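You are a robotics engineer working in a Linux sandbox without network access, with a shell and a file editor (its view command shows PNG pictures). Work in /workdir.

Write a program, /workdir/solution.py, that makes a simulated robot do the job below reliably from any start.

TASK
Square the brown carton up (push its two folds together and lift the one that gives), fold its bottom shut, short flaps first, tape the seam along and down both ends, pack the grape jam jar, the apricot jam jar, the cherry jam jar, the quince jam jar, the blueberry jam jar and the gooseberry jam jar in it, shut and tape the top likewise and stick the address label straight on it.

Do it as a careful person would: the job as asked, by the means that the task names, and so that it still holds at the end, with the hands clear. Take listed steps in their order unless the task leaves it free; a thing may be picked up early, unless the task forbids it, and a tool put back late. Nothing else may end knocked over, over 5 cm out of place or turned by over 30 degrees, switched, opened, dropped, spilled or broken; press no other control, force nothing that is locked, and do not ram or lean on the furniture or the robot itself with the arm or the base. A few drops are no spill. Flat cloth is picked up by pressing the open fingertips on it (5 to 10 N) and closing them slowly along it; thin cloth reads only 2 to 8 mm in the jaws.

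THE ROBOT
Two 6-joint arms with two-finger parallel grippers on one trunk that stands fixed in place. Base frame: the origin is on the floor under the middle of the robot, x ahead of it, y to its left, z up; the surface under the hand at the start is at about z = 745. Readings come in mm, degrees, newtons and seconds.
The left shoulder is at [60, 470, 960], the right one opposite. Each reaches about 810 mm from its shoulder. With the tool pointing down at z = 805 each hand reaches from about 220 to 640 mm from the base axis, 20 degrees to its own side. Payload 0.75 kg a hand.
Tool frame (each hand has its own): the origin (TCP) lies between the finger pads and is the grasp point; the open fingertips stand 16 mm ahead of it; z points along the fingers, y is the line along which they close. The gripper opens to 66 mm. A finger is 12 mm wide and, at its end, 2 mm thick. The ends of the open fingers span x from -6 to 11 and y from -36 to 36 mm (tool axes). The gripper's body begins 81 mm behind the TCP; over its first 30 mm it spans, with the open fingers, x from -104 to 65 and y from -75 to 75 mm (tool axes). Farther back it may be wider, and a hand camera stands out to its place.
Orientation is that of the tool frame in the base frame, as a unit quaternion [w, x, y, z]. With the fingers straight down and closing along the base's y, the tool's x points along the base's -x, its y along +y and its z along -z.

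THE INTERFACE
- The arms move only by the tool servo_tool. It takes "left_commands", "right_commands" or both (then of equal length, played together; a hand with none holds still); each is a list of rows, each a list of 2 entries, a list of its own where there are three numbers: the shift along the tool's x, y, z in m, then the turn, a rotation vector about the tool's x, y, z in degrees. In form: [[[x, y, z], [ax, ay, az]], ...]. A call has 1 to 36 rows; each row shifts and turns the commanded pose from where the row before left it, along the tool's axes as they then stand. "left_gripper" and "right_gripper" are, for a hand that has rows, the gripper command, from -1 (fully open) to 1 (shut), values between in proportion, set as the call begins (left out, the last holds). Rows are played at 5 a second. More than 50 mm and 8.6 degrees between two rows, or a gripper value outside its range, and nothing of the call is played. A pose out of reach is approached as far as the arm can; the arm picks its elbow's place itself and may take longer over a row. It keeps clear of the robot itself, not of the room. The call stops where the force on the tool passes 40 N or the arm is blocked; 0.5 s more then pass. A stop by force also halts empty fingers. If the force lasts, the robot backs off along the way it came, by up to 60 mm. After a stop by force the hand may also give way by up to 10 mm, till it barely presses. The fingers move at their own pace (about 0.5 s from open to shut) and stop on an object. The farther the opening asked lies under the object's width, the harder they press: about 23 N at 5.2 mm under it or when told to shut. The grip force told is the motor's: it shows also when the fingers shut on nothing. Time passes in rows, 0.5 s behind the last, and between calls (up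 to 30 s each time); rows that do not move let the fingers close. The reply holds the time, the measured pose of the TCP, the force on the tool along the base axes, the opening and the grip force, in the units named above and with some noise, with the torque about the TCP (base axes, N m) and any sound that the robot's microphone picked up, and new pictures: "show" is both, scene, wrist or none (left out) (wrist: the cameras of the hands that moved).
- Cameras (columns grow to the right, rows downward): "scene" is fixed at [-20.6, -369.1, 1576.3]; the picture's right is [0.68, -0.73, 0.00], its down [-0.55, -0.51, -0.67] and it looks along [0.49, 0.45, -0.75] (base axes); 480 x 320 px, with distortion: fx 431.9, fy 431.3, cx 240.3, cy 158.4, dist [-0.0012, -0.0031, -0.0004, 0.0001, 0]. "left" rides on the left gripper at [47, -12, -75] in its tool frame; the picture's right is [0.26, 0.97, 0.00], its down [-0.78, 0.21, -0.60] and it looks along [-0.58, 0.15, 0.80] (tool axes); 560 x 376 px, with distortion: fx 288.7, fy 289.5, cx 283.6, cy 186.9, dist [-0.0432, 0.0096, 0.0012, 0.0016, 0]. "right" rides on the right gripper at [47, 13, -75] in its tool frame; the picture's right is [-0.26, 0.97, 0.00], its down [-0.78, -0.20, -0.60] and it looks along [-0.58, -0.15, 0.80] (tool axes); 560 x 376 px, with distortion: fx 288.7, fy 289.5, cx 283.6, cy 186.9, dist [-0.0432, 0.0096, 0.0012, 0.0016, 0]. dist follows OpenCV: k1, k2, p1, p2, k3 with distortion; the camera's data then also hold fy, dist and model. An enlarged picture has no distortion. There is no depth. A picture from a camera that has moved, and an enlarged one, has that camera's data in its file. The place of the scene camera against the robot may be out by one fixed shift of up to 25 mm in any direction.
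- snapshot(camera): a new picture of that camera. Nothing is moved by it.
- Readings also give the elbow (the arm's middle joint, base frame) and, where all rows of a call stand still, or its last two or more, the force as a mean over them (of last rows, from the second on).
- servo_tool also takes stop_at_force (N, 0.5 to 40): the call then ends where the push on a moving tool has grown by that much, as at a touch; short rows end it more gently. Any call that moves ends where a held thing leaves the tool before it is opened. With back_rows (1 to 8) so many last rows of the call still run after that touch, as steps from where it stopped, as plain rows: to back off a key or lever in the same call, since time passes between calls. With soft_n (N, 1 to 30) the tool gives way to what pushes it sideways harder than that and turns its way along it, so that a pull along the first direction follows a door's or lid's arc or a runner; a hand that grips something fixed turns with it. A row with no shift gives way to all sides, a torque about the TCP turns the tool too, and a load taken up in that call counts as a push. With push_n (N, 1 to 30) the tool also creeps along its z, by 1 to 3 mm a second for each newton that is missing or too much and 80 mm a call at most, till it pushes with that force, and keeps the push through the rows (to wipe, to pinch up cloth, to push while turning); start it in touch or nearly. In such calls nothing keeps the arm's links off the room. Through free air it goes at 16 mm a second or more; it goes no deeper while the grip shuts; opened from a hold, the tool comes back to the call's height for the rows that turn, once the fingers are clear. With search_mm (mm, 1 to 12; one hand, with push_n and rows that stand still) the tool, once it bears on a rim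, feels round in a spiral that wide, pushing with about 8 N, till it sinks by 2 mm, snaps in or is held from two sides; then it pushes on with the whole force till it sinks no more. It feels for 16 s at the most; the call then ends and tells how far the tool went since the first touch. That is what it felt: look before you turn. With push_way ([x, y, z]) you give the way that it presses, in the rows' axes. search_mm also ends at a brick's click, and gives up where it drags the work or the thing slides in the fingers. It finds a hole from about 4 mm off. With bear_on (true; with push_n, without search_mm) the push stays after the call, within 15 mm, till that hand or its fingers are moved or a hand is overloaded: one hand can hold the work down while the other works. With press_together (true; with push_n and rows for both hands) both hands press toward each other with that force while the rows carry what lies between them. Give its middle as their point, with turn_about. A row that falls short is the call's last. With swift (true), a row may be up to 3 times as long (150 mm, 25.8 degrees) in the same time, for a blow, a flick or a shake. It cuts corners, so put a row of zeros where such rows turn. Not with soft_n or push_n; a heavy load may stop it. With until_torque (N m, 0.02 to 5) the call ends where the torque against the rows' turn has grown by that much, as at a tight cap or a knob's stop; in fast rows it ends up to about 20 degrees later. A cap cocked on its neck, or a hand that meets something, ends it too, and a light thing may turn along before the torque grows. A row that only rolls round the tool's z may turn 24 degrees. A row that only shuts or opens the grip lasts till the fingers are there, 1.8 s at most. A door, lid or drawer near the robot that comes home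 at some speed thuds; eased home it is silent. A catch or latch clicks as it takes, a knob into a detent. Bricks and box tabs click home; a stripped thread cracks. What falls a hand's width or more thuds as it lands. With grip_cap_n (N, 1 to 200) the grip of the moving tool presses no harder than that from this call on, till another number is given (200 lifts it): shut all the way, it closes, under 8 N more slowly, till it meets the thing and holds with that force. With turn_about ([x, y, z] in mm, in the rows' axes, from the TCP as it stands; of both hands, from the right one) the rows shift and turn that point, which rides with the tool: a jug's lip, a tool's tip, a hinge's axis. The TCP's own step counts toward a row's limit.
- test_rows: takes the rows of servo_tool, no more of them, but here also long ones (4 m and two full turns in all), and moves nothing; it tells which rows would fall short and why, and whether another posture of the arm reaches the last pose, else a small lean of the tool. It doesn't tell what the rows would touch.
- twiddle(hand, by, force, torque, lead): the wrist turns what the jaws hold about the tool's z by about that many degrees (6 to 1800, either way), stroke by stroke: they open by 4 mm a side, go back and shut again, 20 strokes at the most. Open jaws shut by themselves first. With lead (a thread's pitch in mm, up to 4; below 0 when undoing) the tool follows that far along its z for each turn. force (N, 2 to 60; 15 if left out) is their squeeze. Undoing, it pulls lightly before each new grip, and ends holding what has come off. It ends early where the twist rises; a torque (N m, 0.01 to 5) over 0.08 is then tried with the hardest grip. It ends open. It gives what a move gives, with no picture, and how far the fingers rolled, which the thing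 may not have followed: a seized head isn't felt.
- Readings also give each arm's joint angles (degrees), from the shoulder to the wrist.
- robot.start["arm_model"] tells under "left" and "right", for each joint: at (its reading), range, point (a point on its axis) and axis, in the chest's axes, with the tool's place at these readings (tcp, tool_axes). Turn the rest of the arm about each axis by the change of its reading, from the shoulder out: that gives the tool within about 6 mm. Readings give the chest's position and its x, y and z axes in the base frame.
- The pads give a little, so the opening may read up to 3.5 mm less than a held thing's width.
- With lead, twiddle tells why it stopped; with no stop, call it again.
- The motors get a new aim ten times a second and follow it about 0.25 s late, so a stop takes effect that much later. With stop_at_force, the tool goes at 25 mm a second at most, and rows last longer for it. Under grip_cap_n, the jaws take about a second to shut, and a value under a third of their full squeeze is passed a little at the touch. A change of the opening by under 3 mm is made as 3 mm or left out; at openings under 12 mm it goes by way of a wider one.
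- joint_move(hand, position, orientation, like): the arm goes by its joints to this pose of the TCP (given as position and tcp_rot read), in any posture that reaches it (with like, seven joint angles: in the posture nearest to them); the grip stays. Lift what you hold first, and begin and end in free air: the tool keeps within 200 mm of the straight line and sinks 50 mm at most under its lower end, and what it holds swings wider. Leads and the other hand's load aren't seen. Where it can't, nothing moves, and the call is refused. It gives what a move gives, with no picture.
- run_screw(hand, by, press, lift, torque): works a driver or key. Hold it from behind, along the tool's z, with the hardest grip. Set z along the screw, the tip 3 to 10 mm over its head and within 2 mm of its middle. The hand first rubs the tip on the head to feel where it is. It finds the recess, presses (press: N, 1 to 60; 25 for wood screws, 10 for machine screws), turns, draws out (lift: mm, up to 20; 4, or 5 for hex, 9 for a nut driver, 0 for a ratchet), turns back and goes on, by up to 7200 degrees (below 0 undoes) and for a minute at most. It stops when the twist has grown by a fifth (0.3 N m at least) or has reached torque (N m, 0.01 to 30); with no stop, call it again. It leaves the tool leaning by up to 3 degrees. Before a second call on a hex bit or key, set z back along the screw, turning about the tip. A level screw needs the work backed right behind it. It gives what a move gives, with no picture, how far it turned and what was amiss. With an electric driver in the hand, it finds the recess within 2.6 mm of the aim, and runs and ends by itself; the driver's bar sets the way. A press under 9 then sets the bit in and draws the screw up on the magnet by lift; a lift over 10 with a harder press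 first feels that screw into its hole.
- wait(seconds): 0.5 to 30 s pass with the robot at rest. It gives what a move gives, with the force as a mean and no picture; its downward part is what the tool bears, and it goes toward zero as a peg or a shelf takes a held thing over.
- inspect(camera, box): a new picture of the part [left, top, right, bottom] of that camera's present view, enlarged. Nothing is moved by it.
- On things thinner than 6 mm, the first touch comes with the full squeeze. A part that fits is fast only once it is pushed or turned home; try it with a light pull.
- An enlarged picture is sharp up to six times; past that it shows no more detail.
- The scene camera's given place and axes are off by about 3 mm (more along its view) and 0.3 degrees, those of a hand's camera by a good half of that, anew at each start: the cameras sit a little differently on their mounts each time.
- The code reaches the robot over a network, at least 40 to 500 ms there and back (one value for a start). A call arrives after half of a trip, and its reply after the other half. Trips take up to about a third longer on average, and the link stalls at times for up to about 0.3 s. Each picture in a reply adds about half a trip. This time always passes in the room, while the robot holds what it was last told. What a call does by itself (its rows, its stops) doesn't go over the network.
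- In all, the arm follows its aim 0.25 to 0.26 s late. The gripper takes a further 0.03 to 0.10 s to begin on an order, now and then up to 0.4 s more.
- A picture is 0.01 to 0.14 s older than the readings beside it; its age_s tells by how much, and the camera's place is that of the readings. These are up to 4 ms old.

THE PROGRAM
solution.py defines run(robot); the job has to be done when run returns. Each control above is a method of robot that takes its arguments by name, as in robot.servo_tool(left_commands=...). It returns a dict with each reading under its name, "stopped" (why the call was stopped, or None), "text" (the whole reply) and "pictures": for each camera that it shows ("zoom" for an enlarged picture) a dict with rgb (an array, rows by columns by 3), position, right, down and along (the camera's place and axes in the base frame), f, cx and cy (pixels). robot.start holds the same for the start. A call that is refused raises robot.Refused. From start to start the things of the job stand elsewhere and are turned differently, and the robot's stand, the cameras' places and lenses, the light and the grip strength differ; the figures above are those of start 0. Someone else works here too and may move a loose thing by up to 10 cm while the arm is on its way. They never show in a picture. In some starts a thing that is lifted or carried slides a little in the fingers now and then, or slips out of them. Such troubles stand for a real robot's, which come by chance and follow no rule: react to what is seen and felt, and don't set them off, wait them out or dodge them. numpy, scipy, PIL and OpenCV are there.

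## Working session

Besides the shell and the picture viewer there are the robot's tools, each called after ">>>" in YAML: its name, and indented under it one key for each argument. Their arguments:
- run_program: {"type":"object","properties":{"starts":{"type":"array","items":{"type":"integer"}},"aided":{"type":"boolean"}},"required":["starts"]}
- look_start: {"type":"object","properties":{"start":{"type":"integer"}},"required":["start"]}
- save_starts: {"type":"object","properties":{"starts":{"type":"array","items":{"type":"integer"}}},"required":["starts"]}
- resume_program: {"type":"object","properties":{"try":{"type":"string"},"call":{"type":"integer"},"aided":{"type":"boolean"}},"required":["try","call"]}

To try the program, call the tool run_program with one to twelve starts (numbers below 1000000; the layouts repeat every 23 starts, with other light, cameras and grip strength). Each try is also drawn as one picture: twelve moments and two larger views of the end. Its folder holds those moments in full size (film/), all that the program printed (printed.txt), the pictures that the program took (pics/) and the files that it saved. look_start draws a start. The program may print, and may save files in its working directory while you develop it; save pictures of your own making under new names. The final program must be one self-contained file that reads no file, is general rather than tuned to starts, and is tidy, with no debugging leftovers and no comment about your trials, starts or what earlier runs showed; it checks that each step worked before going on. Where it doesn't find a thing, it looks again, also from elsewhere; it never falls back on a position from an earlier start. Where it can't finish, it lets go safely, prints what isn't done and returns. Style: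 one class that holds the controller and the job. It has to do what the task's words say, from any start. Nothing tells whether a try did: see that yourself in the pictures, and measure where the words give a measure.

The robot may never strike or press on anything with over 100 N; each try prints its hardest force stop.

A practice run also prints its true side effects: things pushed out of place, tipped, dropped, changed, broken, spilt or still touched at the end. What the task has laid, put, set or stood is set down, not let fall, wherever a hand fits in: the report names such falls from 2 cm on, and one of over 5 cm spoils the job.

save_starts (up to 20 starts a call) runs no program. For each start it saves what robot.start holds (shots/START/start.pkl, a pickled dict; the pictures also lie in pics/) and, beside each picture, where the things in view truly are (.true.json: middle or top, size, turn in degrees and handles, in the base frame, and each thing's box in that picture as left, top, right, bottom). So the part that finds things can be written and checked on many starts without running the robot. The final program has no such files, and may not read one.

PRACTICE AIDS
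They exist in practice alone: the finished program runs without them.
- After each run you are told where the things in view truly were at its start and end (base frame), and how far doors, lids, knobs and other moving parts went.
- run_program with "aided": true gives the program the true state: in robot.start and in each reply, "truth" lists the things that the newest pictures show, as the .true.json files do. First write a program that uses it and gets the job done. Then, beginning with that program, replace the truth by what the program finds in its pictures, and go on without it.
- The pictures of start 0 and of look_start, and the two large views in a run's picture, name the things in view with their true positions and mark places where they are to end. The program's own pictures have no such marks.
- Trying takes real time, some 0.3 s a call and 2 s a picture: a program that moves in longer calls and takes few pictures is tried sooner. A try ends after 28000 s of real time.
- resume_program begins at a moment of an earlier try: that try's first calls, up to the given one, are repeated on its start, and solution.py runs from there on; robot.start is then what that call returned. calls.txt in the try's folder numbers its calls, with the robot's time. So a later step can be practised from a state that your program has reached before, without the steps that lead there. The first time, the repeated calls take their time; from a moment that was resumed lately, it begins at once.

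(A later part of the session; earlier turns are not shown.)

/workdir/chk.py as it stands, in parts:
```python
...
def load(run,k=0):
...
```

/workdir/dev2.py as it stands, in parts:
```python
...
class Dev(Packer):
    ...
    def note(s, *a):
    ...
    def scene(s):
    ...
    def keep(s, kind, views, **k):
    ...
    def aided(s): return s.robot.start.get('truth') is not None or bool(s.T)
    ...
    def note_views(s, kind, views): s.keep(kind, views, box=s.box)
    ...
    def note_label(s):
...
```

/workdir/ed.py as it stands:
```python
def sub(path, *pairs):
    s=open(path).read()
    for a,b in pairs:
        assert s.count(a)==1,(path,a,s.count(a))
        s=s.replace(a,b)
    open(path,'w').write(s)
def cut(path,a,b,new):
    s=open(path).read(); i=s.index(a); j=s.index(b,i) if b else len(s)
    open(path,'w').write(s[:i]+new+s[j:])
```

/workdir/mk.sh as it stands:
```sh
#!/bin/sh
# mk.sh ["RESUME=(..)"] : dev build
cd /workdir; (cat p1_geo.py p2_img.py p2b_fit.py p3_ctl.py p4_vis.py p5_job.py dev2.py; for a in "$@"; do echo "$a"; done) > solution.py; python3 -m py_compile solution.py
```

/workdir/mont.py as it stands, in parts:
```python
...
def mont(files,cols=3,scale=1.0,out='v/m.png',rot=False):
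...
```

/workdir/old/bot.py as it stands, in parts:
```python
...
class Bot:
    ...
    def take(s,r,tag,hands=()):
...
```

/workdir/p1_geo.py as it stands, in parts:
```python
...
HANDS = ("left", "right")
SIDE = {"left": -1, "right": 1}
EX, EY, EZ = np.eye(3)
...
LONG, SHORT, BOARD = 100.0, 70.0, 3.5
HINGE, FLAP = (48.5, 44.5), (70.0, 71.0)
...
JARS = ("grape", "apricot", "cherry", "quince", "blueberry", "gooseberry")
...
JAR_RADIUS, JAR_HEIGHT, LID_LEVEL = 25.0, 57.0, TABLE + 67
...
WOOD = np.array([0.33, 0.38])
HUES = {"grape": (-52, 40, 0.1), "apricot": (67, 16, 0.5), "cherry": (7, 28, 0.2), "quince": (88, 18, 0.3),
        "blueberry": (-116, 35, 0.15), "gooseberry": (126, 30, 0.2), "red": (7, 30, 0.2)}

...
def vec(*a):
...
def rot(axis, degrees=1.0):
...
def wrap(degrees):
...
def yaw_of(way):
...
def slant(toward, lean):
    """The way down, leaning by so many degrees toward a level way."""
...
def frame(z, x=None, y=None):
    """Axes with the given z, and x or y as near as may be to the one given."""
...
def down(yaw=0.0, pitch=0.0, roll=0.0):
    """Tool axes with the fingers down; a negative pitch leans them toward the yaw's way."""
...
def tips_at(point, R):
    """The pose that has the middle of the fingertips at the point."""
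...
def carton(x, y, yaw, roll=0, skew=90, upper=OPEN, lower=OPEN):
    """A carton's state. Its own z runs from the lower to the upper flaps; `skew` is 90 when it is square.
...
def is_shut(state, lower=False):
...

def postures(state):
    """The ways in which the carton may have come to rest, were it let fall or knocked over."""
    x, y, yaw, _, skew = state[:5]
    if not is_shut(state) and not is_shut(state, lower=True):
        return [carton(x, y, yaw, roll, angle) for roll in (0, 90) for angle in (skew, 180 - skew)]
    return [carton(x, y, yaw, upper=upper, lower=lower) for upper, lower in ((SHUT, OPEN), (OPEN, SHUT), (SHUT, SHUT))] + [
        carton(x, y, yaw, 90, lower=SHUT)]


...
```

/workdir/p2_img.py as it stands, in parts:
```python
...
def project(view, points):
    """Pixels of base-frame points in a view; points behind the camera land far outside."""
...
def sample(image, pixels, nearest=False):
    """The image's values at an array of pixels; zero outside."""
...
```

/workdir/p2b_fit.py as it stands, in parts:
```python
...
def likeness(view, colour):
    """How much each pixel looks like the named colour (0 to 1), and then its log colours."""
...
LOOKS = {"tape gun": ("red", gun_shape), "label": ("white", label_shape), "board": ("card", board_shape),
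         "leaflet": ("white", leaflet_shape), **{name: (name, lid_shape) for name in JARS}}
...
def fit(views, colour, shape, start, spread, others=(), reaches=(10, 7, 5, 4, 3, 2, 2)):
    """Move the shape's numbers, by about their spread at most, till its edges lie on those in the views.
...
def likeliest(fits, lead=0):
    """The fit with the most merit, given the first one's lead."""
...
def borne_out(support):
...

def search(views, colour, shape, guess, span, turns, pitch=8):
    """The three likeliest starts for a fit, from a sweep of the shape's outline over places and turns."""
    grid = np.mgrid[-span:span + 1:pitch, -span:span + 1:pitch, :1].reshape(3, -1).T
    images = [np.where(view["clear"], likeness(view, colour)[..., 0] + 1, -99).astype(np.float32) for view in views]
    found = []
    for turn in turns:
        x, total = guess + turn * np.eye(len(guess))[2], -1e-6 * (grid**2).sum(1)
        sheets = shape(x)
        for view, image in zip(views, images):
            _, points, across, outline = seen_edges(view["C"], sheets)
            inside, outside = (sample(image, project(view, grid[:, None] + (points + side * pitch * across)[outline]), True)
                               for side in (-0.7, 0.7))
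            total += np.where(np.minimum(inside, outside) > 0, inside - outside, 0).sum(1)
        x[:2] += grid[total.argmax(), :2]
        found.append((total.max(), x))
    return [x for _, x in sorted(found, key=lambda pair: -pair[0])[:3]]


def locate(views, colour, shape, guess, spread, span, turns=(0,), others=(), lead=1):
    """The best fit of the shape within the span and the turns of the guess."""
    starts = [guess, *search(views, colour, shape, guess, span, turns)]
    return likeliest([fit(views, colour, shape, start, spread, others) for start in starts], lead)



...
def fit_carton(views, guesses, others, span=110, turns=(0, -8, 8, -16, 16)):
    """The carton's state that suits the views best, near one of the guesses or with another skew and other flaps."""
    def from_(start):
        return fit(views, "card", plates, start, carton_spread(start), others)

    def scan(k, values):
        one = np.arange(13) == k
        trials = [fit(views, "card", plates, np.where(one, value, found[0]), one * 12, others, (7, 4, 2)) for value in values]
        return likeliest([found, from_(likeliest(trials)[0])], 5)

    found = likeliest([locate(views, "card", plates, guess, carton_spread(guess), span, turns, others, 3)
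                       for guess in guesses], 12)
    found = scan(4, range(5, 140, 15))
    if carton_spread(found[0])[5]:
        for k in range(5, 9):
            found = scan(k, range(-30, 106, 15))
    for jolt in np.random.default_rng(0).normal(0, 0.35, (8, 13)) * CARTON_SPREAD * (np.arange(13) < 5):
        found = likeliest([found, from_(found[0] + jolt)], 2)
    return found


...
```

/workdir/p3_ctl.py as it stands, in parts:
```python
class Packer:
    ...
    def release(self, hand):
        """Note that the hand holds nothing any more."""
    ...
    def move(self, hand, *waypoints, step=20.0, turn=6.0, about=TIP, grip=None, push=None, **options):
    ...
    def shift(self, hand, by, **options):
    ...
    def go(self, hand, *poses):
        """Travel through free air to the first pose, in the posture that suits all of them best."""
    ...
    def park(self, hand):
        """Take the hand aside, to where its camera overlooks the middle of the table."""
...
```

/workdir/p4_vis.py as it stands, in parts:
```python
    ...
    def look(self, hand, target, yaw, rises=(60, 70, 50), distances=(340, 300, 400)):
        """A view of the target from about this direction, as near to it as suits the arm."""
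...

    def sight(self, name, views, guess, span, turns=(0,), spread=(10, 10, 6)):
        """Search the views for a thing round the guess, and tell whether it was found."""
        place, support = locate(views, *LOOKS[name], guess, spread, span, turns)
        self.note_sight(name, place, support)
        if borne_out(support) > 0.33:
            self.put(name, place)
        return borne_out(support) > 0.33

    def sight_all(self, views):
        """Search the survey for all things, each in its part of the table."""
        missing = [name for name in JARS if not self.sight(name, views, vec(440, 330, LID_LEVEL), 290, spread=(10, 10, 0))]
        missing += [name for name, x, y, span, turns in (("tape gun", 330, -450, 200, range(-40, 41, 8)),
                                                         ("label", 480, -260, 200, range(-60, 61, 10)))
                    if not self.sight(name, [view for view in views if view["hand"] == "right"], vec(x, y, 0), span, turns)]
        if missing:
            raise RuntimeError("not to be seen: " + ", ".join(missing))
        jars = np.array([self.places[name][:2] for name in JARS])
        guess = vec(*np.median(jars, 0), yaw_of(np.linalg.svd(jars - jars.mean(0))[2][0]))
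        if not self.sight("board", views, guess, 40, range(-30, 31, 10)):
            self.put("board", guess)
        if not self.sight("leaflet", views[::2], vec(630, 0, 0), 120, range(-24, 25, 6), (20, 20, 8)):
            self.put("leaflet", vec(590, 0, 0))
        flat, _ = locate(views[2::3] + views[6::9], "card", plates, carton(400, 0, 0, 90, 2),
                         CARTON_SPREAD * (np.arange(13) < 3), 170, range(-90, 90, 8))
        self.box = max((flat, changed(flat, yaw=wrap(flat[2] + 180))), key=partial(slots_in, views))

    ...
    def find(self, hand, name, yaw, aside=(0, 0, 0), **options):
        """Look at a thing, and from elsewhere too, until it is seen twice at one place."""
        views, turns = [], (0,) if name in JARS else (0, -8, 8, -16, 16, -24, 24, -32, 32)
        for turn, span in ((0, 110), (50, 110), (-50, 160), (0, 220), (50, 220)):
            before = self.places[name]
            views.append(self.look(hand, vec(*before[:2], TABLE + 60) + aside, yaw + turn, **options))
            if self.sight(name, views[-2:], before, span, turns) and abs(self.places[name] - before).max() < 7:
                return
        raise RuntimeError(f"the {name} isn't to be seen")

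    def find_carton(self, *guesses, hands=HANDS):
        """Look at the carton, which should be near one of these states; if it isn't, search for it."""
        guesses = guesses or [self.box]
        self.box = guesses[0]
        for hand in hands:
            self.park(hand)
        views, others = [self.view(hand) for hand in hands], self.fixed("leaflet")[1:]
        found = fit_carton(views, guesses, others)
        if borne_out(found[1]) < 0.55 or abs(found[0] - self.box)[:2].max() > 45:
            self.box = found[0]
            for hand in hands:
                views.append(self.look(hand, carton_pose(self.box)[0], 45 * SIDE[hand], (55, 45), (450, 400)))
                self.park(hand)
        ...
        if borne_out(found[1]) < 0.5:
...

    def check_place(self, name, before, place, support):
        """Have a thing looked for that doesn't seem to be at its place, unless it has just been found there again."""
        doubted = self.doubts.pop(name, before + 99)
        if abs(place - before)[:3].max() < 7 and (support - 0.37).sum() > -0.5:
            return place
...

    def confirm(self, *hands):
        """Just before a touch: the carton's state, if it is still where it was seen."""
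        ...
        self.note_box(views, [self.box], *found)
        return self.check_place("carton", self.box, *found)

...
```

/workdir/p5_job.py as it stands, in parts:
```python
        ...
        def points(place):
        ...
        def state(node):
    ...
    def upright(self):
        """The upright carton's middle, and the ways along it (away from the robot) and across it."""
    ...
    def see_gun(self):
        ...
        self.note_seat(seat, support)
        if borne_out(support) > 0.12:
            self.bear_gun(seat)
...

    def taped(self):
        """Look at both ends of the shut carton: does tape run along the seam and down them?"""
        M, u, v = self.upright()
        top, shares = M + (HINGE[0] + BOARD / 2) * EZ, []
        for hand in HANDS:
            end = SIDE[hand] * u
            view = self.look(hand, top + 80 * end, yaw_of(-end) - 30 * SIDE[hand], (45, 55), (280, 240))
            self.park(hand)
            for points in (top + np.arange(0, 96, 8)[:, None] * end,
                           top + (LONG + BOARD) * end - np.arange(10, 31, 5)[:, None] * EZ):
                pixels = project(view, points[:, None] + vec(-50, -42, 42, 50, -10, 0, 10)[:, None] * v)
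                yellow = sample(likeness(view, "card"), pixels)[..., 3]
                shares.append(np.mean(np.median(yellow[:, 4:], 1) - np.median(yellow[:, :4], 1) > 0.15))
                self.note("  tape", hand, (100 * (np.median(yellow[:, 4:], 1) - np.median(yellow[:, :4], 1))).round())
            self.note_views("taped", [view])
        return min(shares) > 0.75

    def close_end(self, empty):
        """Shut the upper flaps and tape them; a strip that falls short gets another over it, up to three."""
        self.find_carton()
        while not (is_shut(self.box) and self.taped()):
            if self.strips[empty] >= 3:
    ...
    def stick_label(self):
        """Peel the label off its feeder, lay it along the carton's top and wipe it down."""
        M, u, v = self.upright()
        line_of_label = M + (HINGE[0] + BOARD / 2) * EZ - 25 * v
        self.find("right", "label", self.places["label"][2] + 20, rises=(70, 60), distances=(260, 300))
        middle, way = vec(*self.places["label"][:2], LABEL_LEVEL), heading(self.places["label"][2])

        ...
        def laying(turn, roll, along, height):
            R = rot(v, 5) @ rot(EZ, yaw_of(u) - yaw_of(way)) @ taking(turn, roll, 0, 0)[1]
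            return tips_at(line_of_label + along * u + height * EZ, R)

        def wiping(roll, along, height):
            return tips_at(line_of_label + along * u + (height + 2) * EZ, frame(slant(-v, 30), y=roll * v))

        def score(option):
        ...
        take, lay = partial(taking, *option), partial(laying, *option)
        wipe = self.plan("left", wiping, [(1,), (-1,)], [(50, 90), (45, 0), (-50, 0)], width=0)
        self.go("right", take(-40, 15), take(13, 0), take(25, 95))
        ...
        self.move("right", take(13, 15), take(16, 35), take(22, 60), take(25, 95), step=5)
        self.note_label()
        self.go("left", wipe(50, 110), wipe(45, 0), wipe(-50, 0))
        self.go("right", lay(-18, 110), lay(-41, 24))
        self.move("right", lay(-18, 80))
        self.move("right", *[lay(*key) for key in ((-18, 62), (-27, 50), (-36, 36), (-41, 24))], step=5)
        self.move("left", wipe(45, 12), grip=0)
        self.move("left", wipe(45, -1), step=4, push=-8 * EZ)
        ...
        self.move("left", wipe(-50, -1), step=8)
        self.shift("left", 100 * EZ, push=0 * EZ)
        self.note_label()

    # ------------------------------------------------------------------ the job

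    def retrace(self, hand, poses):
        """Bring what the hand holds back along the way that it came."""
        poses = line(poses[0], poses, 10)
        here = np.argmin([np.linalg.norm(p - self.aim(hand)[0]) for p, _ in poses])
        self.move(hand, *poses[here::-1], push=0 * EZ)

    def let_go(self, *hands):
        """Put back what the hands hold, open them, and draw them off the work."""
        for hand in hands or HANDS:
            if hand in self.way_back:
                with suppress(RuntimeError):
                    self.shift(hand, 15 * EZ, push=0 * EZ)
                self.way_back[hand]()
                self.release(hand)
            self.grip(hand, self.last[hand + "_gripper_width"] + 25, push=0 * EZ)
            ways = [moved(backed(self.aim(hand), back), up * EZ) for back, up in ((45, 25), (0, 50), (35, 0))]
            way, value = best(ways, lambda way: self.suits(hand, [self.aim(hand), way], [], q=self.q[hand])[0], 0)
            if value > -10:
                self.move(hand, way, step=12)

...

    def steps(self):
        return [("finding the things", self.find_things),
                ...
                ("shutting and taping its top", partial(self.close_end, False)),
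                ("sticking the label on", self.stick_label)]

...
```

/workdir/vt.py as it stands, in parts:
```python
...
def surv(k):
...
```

View /workdir/runs/117_start21/film.png

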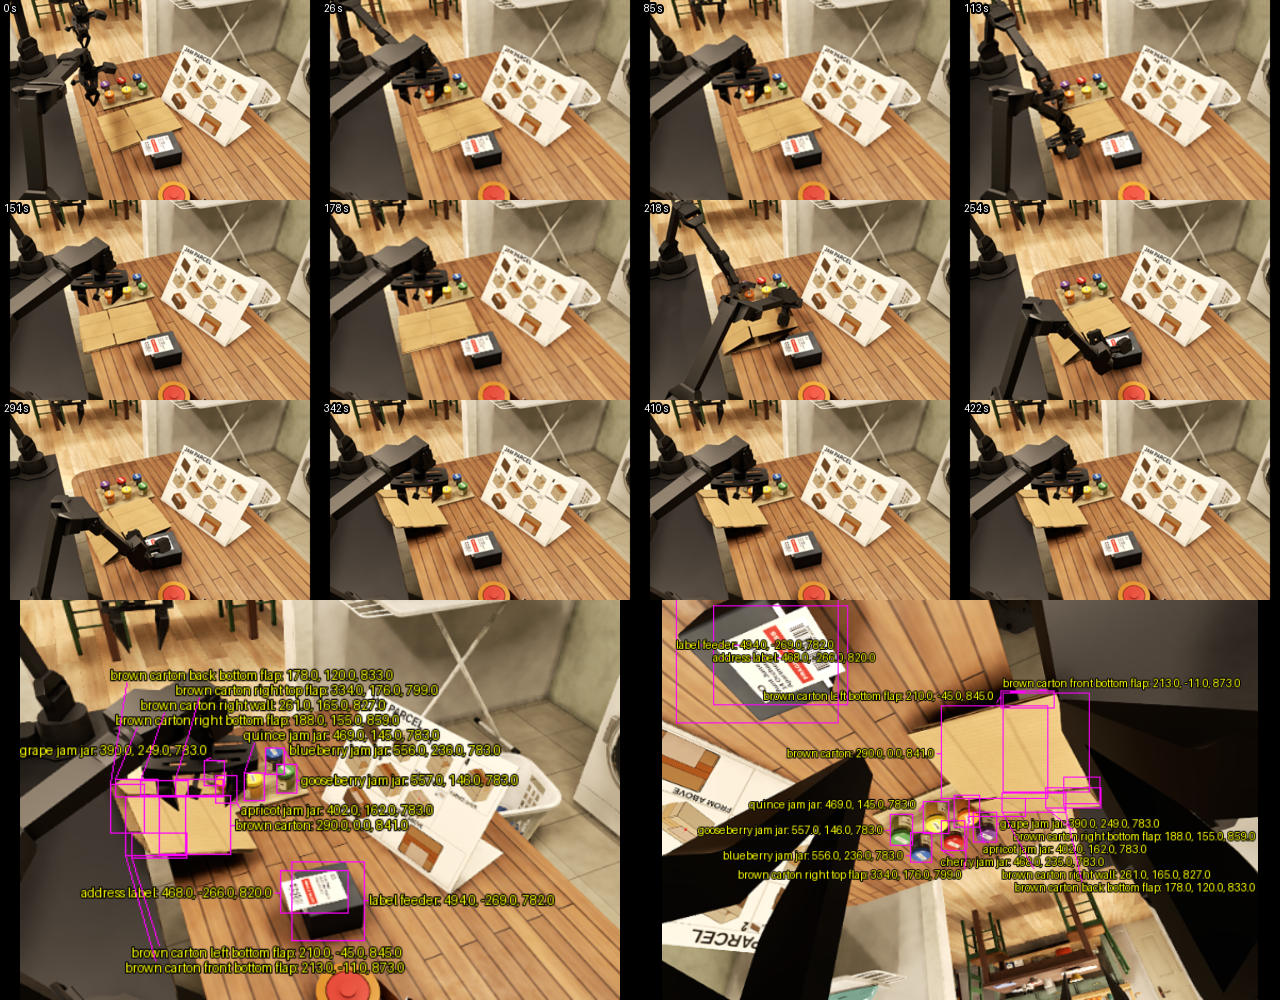

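```bash
cd /workdir && for d in runs/114_start* runs/115_start* runs/116_* runs/117_*; do echo -n "$(basename $d): "; grep -E "open_up" -A1 $d/log.txt | grep -vE "^--" | grep -B1 -A3 -E "state.* k(7|8|9)[0-9]" | tail -4 | head -3 | sed 's/open_up:[0-9]* //; s/^\.[0-9]* p//; s/  */ /g' | cut -c1-62 | tr '\n' ' '; echo; done 2>/dev/null | head -40; grep -n "state\|BOX" runs/114_start21/log.txt | head -14
```

```text
114_start12: 
114_start13: 
114_start14: 
114_start15: 
114_start16: 
114_start17: 
114_start18: 
114_start19: 
114_start20: 
114_start21: 
114_start22: 
115_start0: 
115_start21: 
115_start3:  state 330 -31 y-16.8 r88 k96.4 [0 -0 0 0|2 -0 24 -1] z75 p-0  |r [556 -58 848] e[-0.1 -1 -0.3] F[-1 -1 -1] w66  |l [386 127 788] e[-0.5 1.1 0.5] F[2 -1 -2] w0 
115_start9:  state 286 52 y3.9 r92 k99.8 [2 -0 0 0|0 -0 2 0] z74 p0  |l [513 33 851] e[0.2 0.9 1.9] F[-3 3 -1] w66  |r [300 -113 787] e[0.5 0.7 -0.3] F[3 2 -2] w0 
116_start26: .state 334 -33 y-16.7 r89 k93.2 [0 -0 0 0|1 -1 23 0] z74 p0  |r [558 -55 852] e[-0.2 0.3 3.1] F[2 1 0] w66  |l [389 125 787] e[1.1 0.6 -0.3] F[5 -2 -1] w0 
116_start9: .state 284 52 y3.9 r92 k99.3 [2 0 1 0|0 -0 2 0] z74 p-0  |l [508 25 849] e[-0.3 0.5 0.6] F[-4 2 0] w66  |r [296 -117 787] e[1 -0.2 -0.3] F[4 3 -3] w0 
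117_start0: 
117_start21: .state 294 -37 y-8.0 r86 k80.8 [0 0 3 0|4 -2 26 1] z76 p0  |r [493 13 840] e[-26.5 16.6 -9.2] F[-2 3 -3] w65  |l [308 130 790] e[0.4 -1.5 0.7] F[3 -4 -1] w0 
117_start26: .state 334 -33 y-16.8 r89 k93.2 [0 -0 0 0|1 -1 23 -1] z74 p-0  |r [558 -58 850] e[-0.9 -1.6 1.4] F[-6 -4 0] w66  |l [388 124 787] e[0.3 0.4 -0.5] F[7 -3 -2] w0 
117_start9: 
29:  BOX 464 -49 y3.5 r90 k1.9 [0 0 0 0|0 0 0 0]  guess same
```

```bash
cd /workdir && cp p*.py dev2.py bak/ && python3 - <<'E'
from ed import *
sub('p1_geo.py',('"gooseberry": (126, 30, 0.2)','"gooseberry": (120, 30, 0.2)'),
('"apricot": (67, 16, 0.5), "cherry": (7, 28, 0.2), "quince": (88, 18, 0.3),','"apricot": (65, 18, 0.45), "cherry": (7, 28, 0.2), "quince": (86, 18, 0.3),'),
('''def postures(state):''','''def plainest(state):
    """The same carton, told so that a lying open one has a skew under 90, and a flat one has no bent flaps."""
    x, y, yaw, roll, skew = state[:5]
    if roll > 45 and skew > 100 and not is_shut(state, lower=True):
        return plainest(carton(x, y, wrap(yaw + 180), roll, 180 - skew, state[[9, 12, 11, 10]], state[[5, 8, 7, 6]]))
    return carton(x, y, yaw, roll, np.clip(skew, 1.5, 15)) if skew < 15 else state


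def postures(state):'''))
sub('p2b_fit.py',
('''def search(views, colour, shape, guess, span, turns, pitch=8):
    """The three likeliest starts for a fit, from a sweep of the shape's outline over places and turns."""
    grid = np.mgrid[-span:span + 1:pitch, -span:span + 1:pitch, :1].reshape(3, -1).T
''','''def search(views, colour, shape, guess, span, turns, taken, pitch=8):
    """The three likeliest starts for a fit, from a sweep of the shape's outline over turns and places not taken."""
    grid = np.mgrid[-span:span + 1:pitch, -span:span + 1:pitch, :1].reshape(3, -1).T
    for place in taken:
        grid = grid[np.linalg.norm(grid[:, :2] + guess[:2] - place[:2], axis=1) > 40]
'''),
('''def locate(views, colour, shape, guess, spread, span, turns=(0,), others=(), lead=1):
    """The best fit of the shape within the span and the turns of the guess."""
    starts = [guess, *search(views, colour, shape, guess, span, turns)]
    return likeliest([fit(views, colour, shape, start, spread, others) for start in starts], lead)

''','''def locate(views, colour, shape, guess, spread, span, turns=(0,), others=(), lead=None, taken=()):
    """The best fit of the shape within the span and the turns of the guess, which itself counts if it has a lead."""
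    starts = [guess] * bool(lead) + search(views, colour, shape, guess, span, turns, taken)
    return likeliest([fit(views, colour, shape, start, spread, others) for start in starts], lead or 0)
'''),
('''        found = likeliest([found, from_(found[0] + jolt)], 2)
    return found
''','''        found = likeliest([found, from_(found[0] + jolt)], 2)
    return from_(plainest(found[0]))
'''))
sub('p4_vis.py',
('''    def sight(self, name, views, guess, span, turns=(0,), spread=(10, 10, 6)):
        """Search the views for a thing round the guess, and tell whether it was found."""
        place, support = locate(views, *LOOKS[name], guess, spread, span, turns)
''','''    def sight(self, name, views, guess, span, turns=(0,), spread=(10, 10, 6), lead=None):
        """Search the views for a thing round the guess, and tell whether it was found."""
        taken = [place for other, place in self.places.items() if other != name and {name, other} <= set(JARS)]
        place, support = locate(views, *LOOKS[name], guess, spread, span, turns, lead=lead, taken=taken)
'''),
('''        """Search the survey for all things, each in its part of the table."""
        missing = [name for name in JARS if not self.sight(name, views, vec(440, 330, LID_LEVEL), 290, spread=(10, 10, 0))]
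''','''        """Search the survey for all things, each in its part of the table; lids least like the card come first."""
        self.places = {}
        missing = [name for name in sorted(JARS, key=lambda name: -abs(HUES[name][0] - HUES["apricot"][0]))
                   if not self.sight(name, views, vec(440, 330, LID_LEVEL), 290, spread=(10, 10, 0))]
'''),
('''before, span, turns) and abs(''','''before, span, turns, lead=1) and abs('''),
('''    def check_place(self, name, before, place, support):''','''    def check_place(self, name, before, place, support, least=0.37):'''),
('''(support - 0.37).sum() > -0.5''','''(support - least).sum() > -0.5'''),
('''self.check_place("carton", self.box, *found)''','''self.check_place("carton", self.box, *found, 0.25)'''),
('''        self.box = found[0]
        turned''','''        self.box = plainest(found[0])
        turned'''))
sub('p5_job.py',('borne_out(support) > 0.12','borne_out(support) > 0.17'))
cut('p5_job.py','    def taped(self):','    def close_end','''    def taped(self):
        """Look at the shut carton from both ends: does tape run along the seam and down them?"""
        M, u, v = self.upright()
        top, seams, walls = M + (HINGE[0] + BOARD / 2) * EZ, [], []

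        def covered(points):
            pixels = project(view, points[:, None] + vec(-50, -42, 42, 50, -10, 0, 10)[:, None] * v)
            yellow = sample(likeness(view, "card"), pixels)[..., 3]
            return np.median(yellow[:, 4:], 1) - np.median(yellow[:, :4], 1) > 0.15

        for hand in HANDS:
            end = SIDE[hand] * u
            view = self.look(hand, top + 80 * end, yaw_of(-end) - 30 * SIDE[hand], (45, 55), (280, 240))
            self.park(hand)
            seams.append(covered(top + np.arange(-88, 89, 8)[:, None] * u))
            walls.append(covered(top + (LONG + BOARD) * end - np.arange(10, 31, 5)[:, None] * EZ).mean())
            self.note_views("taped", [view])
        self.note("  tape", np.any(seams, 0).mean(), walls)
        return np.any(seams, 0).mean() > 0.9 and min(walls) > 0.7

''')
E
grep -n "def note_label" -A6 dev2.py | head -3; cat > t17.py <<'E'
from vt import *
ims=[]
for run in ('115_start3','115_start9','115_start0'):
    D=load(run); print([d['kind'] for d in D][-8:])
    for d in [d for d in D if 'label' in d['kind']]:
        for v in d['views']: ims.append(v['rgb'][::-1,::-1,::-1].copy())
print(len(ims)); mont(ims[:12],3,.75)
E
./mk.sh MAXTROUBLE=6; python3 t17.py
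```

```text
140:    def note_label(s):
141-        v = [s.view(h) for h in HANDS]; s.keep('label_held', v, box=s.box)
142-        if not s.aided(): return
['gun_near', 'grasp', 'held', 'carton', 'label', 'label_near', 'label_held', 'label_held']
['packed', 'jar', 'carton', 'packed', 'jar', 'carton', 'packed', 'jar']
['packed', 'jar', 'carton', 'packed', 'jar', 'carton', 'packed', 'jar']
6
```

View /workdir/v/m.png

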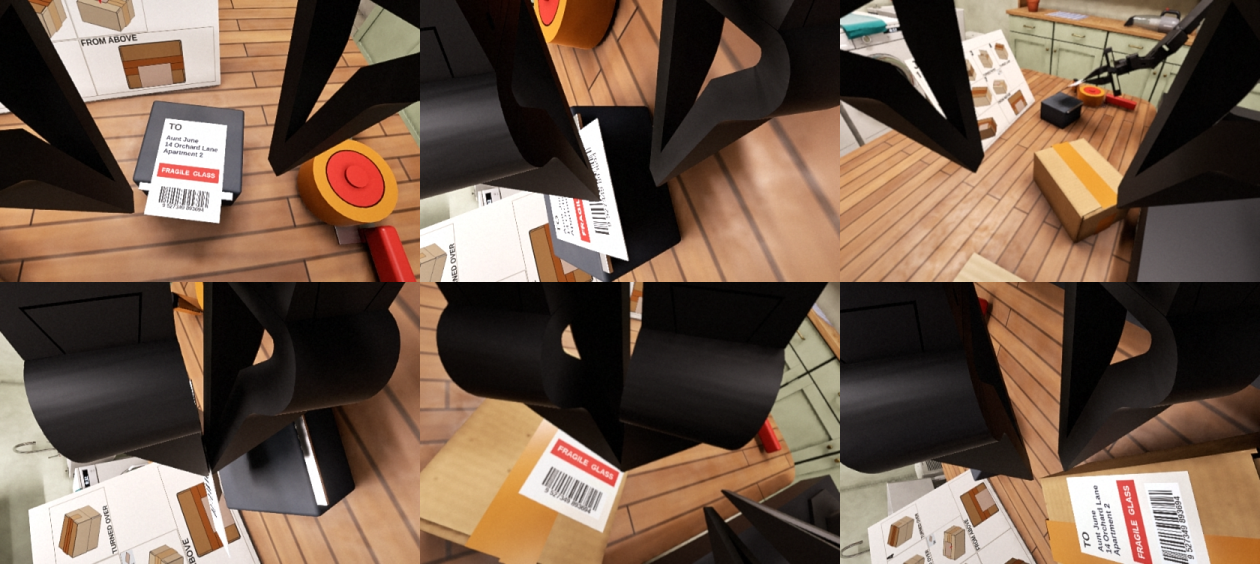

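```bash
cd /workdir && python3 - <<'E'
from ed import *
sub('p5_job.py',
('''        """Peel the label off its feeder, lay it along the carton's top and wipe it down."""
        M, u, v = self.upright()
        line_of_label = M + (HINGE[0] + BOARD / 2) * EZ - 25 * v
        self.find("right", "label", self.places["label"][2] + 20, rises=(70, 60), distances=(260, 300))
        middle, way''','''        """Peel the label off its feeder, lay it along the carton's top and wipe it down."""
        M, u, v = self.upright()
        self.find("right", "label", self.places["label"][2] + 20, rises=(70, 60), distances=(260, 300))
        middle, way'''),
('''            return tips_at(line_of_label + along * u + height * EZ, R)

        def wiping(roll, along, height):
            return tips_at(line_of_label + along * u + (height + 2) * EZ, frame(slant(-v, 30), y=roll * v))
''','''            return tips_at(self.on_label(along, height), R)

        def wiping(lean, turn, roll, along, height):
            return tips_at(self.on_label(along, height + 2), frame(slant(rot(EZ, turn) @ -v, lean), y=roll * v))
'''),
('''wiping, [(1,), (-1,)], [(50, 90), (45, 0), (-50, 0)], width=0)''','''wiping, product((30, 20, 10), (0, 20, -20, 40), (1, -1)),
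                         [(50, 110), (45, 0), (-50, 0)], width=0)'''),
('''        self.note_label()
        self.go("left", wipe(50, 110), wipe(45, 0), wipe(-50, 0))
''','''        self.way_back["right"] = partial(self.retrace, "right", [take(13, 0), take(16, 35), take(25, 95)])
        self.box = self.confirm("left")
        self.go("left", wipe(50, 110), wipe(45, 0), wipe(-50, 0))
'''),
('''        self.move("right", lay(-18, 80))
''','''        self.move("right", lay(-18, 80))
        self.release("right")
'''),
('''        self.shift("left", 100 * EZ, push=0 * EZ)
        self.note_label()
''','''        self.shift("left", 100 * EZ, push=0 * EZ)

    def on_label(self, along, height):
        """A point over the line on the carton's top along which the label is to lie."""
        M, u, v = self.upright()
        return M + along * u - 25 * v + (HINGE[0] + BOARD / 2 + height) * EZ

    def labelled(self):
        """Does the label lie on the carton's top?"""
        middle = self.on_label(0, 0)
        place, support = locate([self.view(hand) for hand in HANDS], "white", partial(label_shape, height=middle[2]),
                                vec(*middle[:2], self.box[2]), (10, 10, 6), 48, range(-30, 31, 6))
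        self.note_label(place, support)
        if borne_out(support) > 0.4 and abs(place[2] - self.box[2]) > 10:
            print("The label lies askew.")
        return borne_out(support) > 0.4

    def label(self):
        if not self.labelled():
            self.stick_label()
            self.find_carton()
            if not self.labelled():
                raise RuntimeError("the label isn't on the carton")
'''),
('("sticking the label on", self.stick_label)','("sticking the label on", self.label)'))
cut('dev2.py','    def note_label(s):','    def steps','''    def note_label(s, place, support):
        M, u, w = s.upright(); s.keep('label', [s.last_view], box=s.box, found=place)
        o = ('  label', ((vec(*place[:2], 0)-M) @ np.c_[u, w]).round(), round(place[2]-s.box[2]), '%.2f' % borne_out(support))
        if s.aided():
            s.scene(); L = s.T['address label']
            o += ('true', ((vec(*L['centre'])-M) @ np.c_[u, w, EZ]).round(), 'yaw', round(wrap(L['yaw']+90-s.box[2])), 'tilt', L['tilt'], L['foot_top_z'])
        s.note(*o)
''')
E
cat t8.py; cat > t8.py <<'E'
from vt import *
class P(Packer):
    def __init__(s): s.places={}; s.things={}; s.sup={}
    def note_sight(s,n,x,sup): s.sup[n]=borne_out(sup)
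def test(V,T,tag):
    p=P(); p.sight_all(V); o=[]
    for n in JARS+('tape gun','label'):
        t=T.get({'tape gun':'red tape gun','label':'address label'}.get(n,n)) or T[n+' jam jar']
        c=t['handles'][0] if n=='tape gun' else t['centre']
        o.append('%.0f/%.2f'%(np.linalg.norm(p.places[n][:2]-c[:2]),p.sup[n]))
    print(tag,*o,p.box[:3].round(),flush=True)
for run in ('117_start26','117_start9','117_start0','117_start21'):
    d=[d for d in load(run) if d['kind']=='survey'][0]; test(d['views'],d['true'],run)
for k in map(int,sys.argv[1:]): test(*surv(k),k)
E
./mk.sh MAXTROUBLE=6; time python3 t8.py 1 2 5 7 12 17
```

```text
from vt import *
from multiprocessing import Pool
def one(k):
    V,T=surv(k); t0=time.time(); o=[k]; J=[]; E=[]; S=[]
    for n in JARS:
        x,s=locate(V,n,lid_shape,[vec(440,330,0)],(10,10,0),290); J.append(x[:2]); E.append(x[:2]-T[n]['centre'][:2]); S.append(borne_out(s))
    m=np.median(E,0); o+=['jars',m.round(),abs(E-m).max(1).round().astype(int),'%.2f'%min(S)]
    J=np.array(J); yaw=yaw_of(np.linalg.svd(J-J.mean(0))[2][0]); x,s=fit(V,'card',board_shape,vec(*J.mean(0),yaw),(10,10,5)); b=T['jam jar board']
    o+=['board',(x[:2]-b['centre'][:2]).round(),round(wrap(2*(x[2]-b['yaw']-90))/2),'%.2f'%borne_out(s)]
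    R=[v for v in V if v['hand']=='right']
    x,s=locate(R,'red',gun_shape,[vec(330,-450,0)],(10,10,8),200,range(-40,41,8)); g=T['red tape gun']
    o+=['gun',(x-(*g['handles'][0][:2],g['yaw'])).round(),'%.2f'%borne_out(s)]
    x,s=locate(R,'white',label_shape,[vec(480,-260,0)],(10,10,8),200,range(-60,61,10)); g=T['address label']
    o+=['label',(x-(*g['centre'][:2],g['yaw']+90)).round(),'%.2f'%borne_out(s)]
    x,s=locate(V,'white',leaflet_shape,[vec(630,0,0)],(20,20,8),120,range(-24,25,6),15); g=T.get('jam parcel leaflet')
    o+=['leaf',(x-(*(g['centre'][:2]-96*heading(g['yaw']+90)[:2]),g['yaw']+90)).round() if g else ('abs',*x.round().astype(int).tolist()),'%.2f'%borne_out(s),'%.0fs'%(time.time()-t0)]
    return ' '.join(' '.join(map(str,o)).replace('.]',']').replace('. ',' ').split()).replace('[ ','[')
if __name__=='__main__':
    with Pool(2) as p:
        for r in p.imap(one,[int(a) for a in sys.argv[1:]] or range(23)): print(r)
117_start26 3/0.87 3/0.92 3/0.93 3/0.93 1/0.87 3/0.90 3/0.82 3/0.94 [412. -46. -17.]
117_start9 3/0.81 3/0.87 4/0.89 3/0.91 4/0.52 5/0.67 4/0.79 4/0.92 [334.  42. -94.]
117_start0 6/0.84 5/0.83 6/0.94 5/0.93 5/0.74 5/0.84 2/0.79 4/0.95 [405.  45.  11.]
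117_start21 5/0.91 5/0.87 5/0.92 5/0.90 4/0.83 4/0.87 12/0.78 9/0.89 [469. -45.   3.]
1 7/0.84 8/0.74 6/0.88 6/0.86 5/0.81 6/0.86 5/0.85 4/0.91 [373. -14.  11.]
2 2/0.91 2/0.83 2/0.93 1/0.87 3/0.54 0/0.68 4/0.80 2/0.90 [374. -56.   2.]
5 2/0.86 3/0.81 2/0.89 2/0.87 3/0.80 3/0.81 4/0.77 4/0.93 [367. -89.  -4.]
7 2/0.69 2/0.79 4/0.64 2/0.58 2/0.42 3/0.52 4/0.79 2/0.91 [461.  42. -24.]
12 2/0.72 2/0.80 1/0.91 2/0.93 1/0.70 1/0.89 1/0.80 3/0.92 [413. -62.  10.]
17 5/0.82 9/0.85 7/0.84 8/0.85 9/0.80 9/0.83 3/0.82 5/0.92 [475. -22.  10.]
real	1m28.822s
user	1m20.852s
sys	0m11.863s
```

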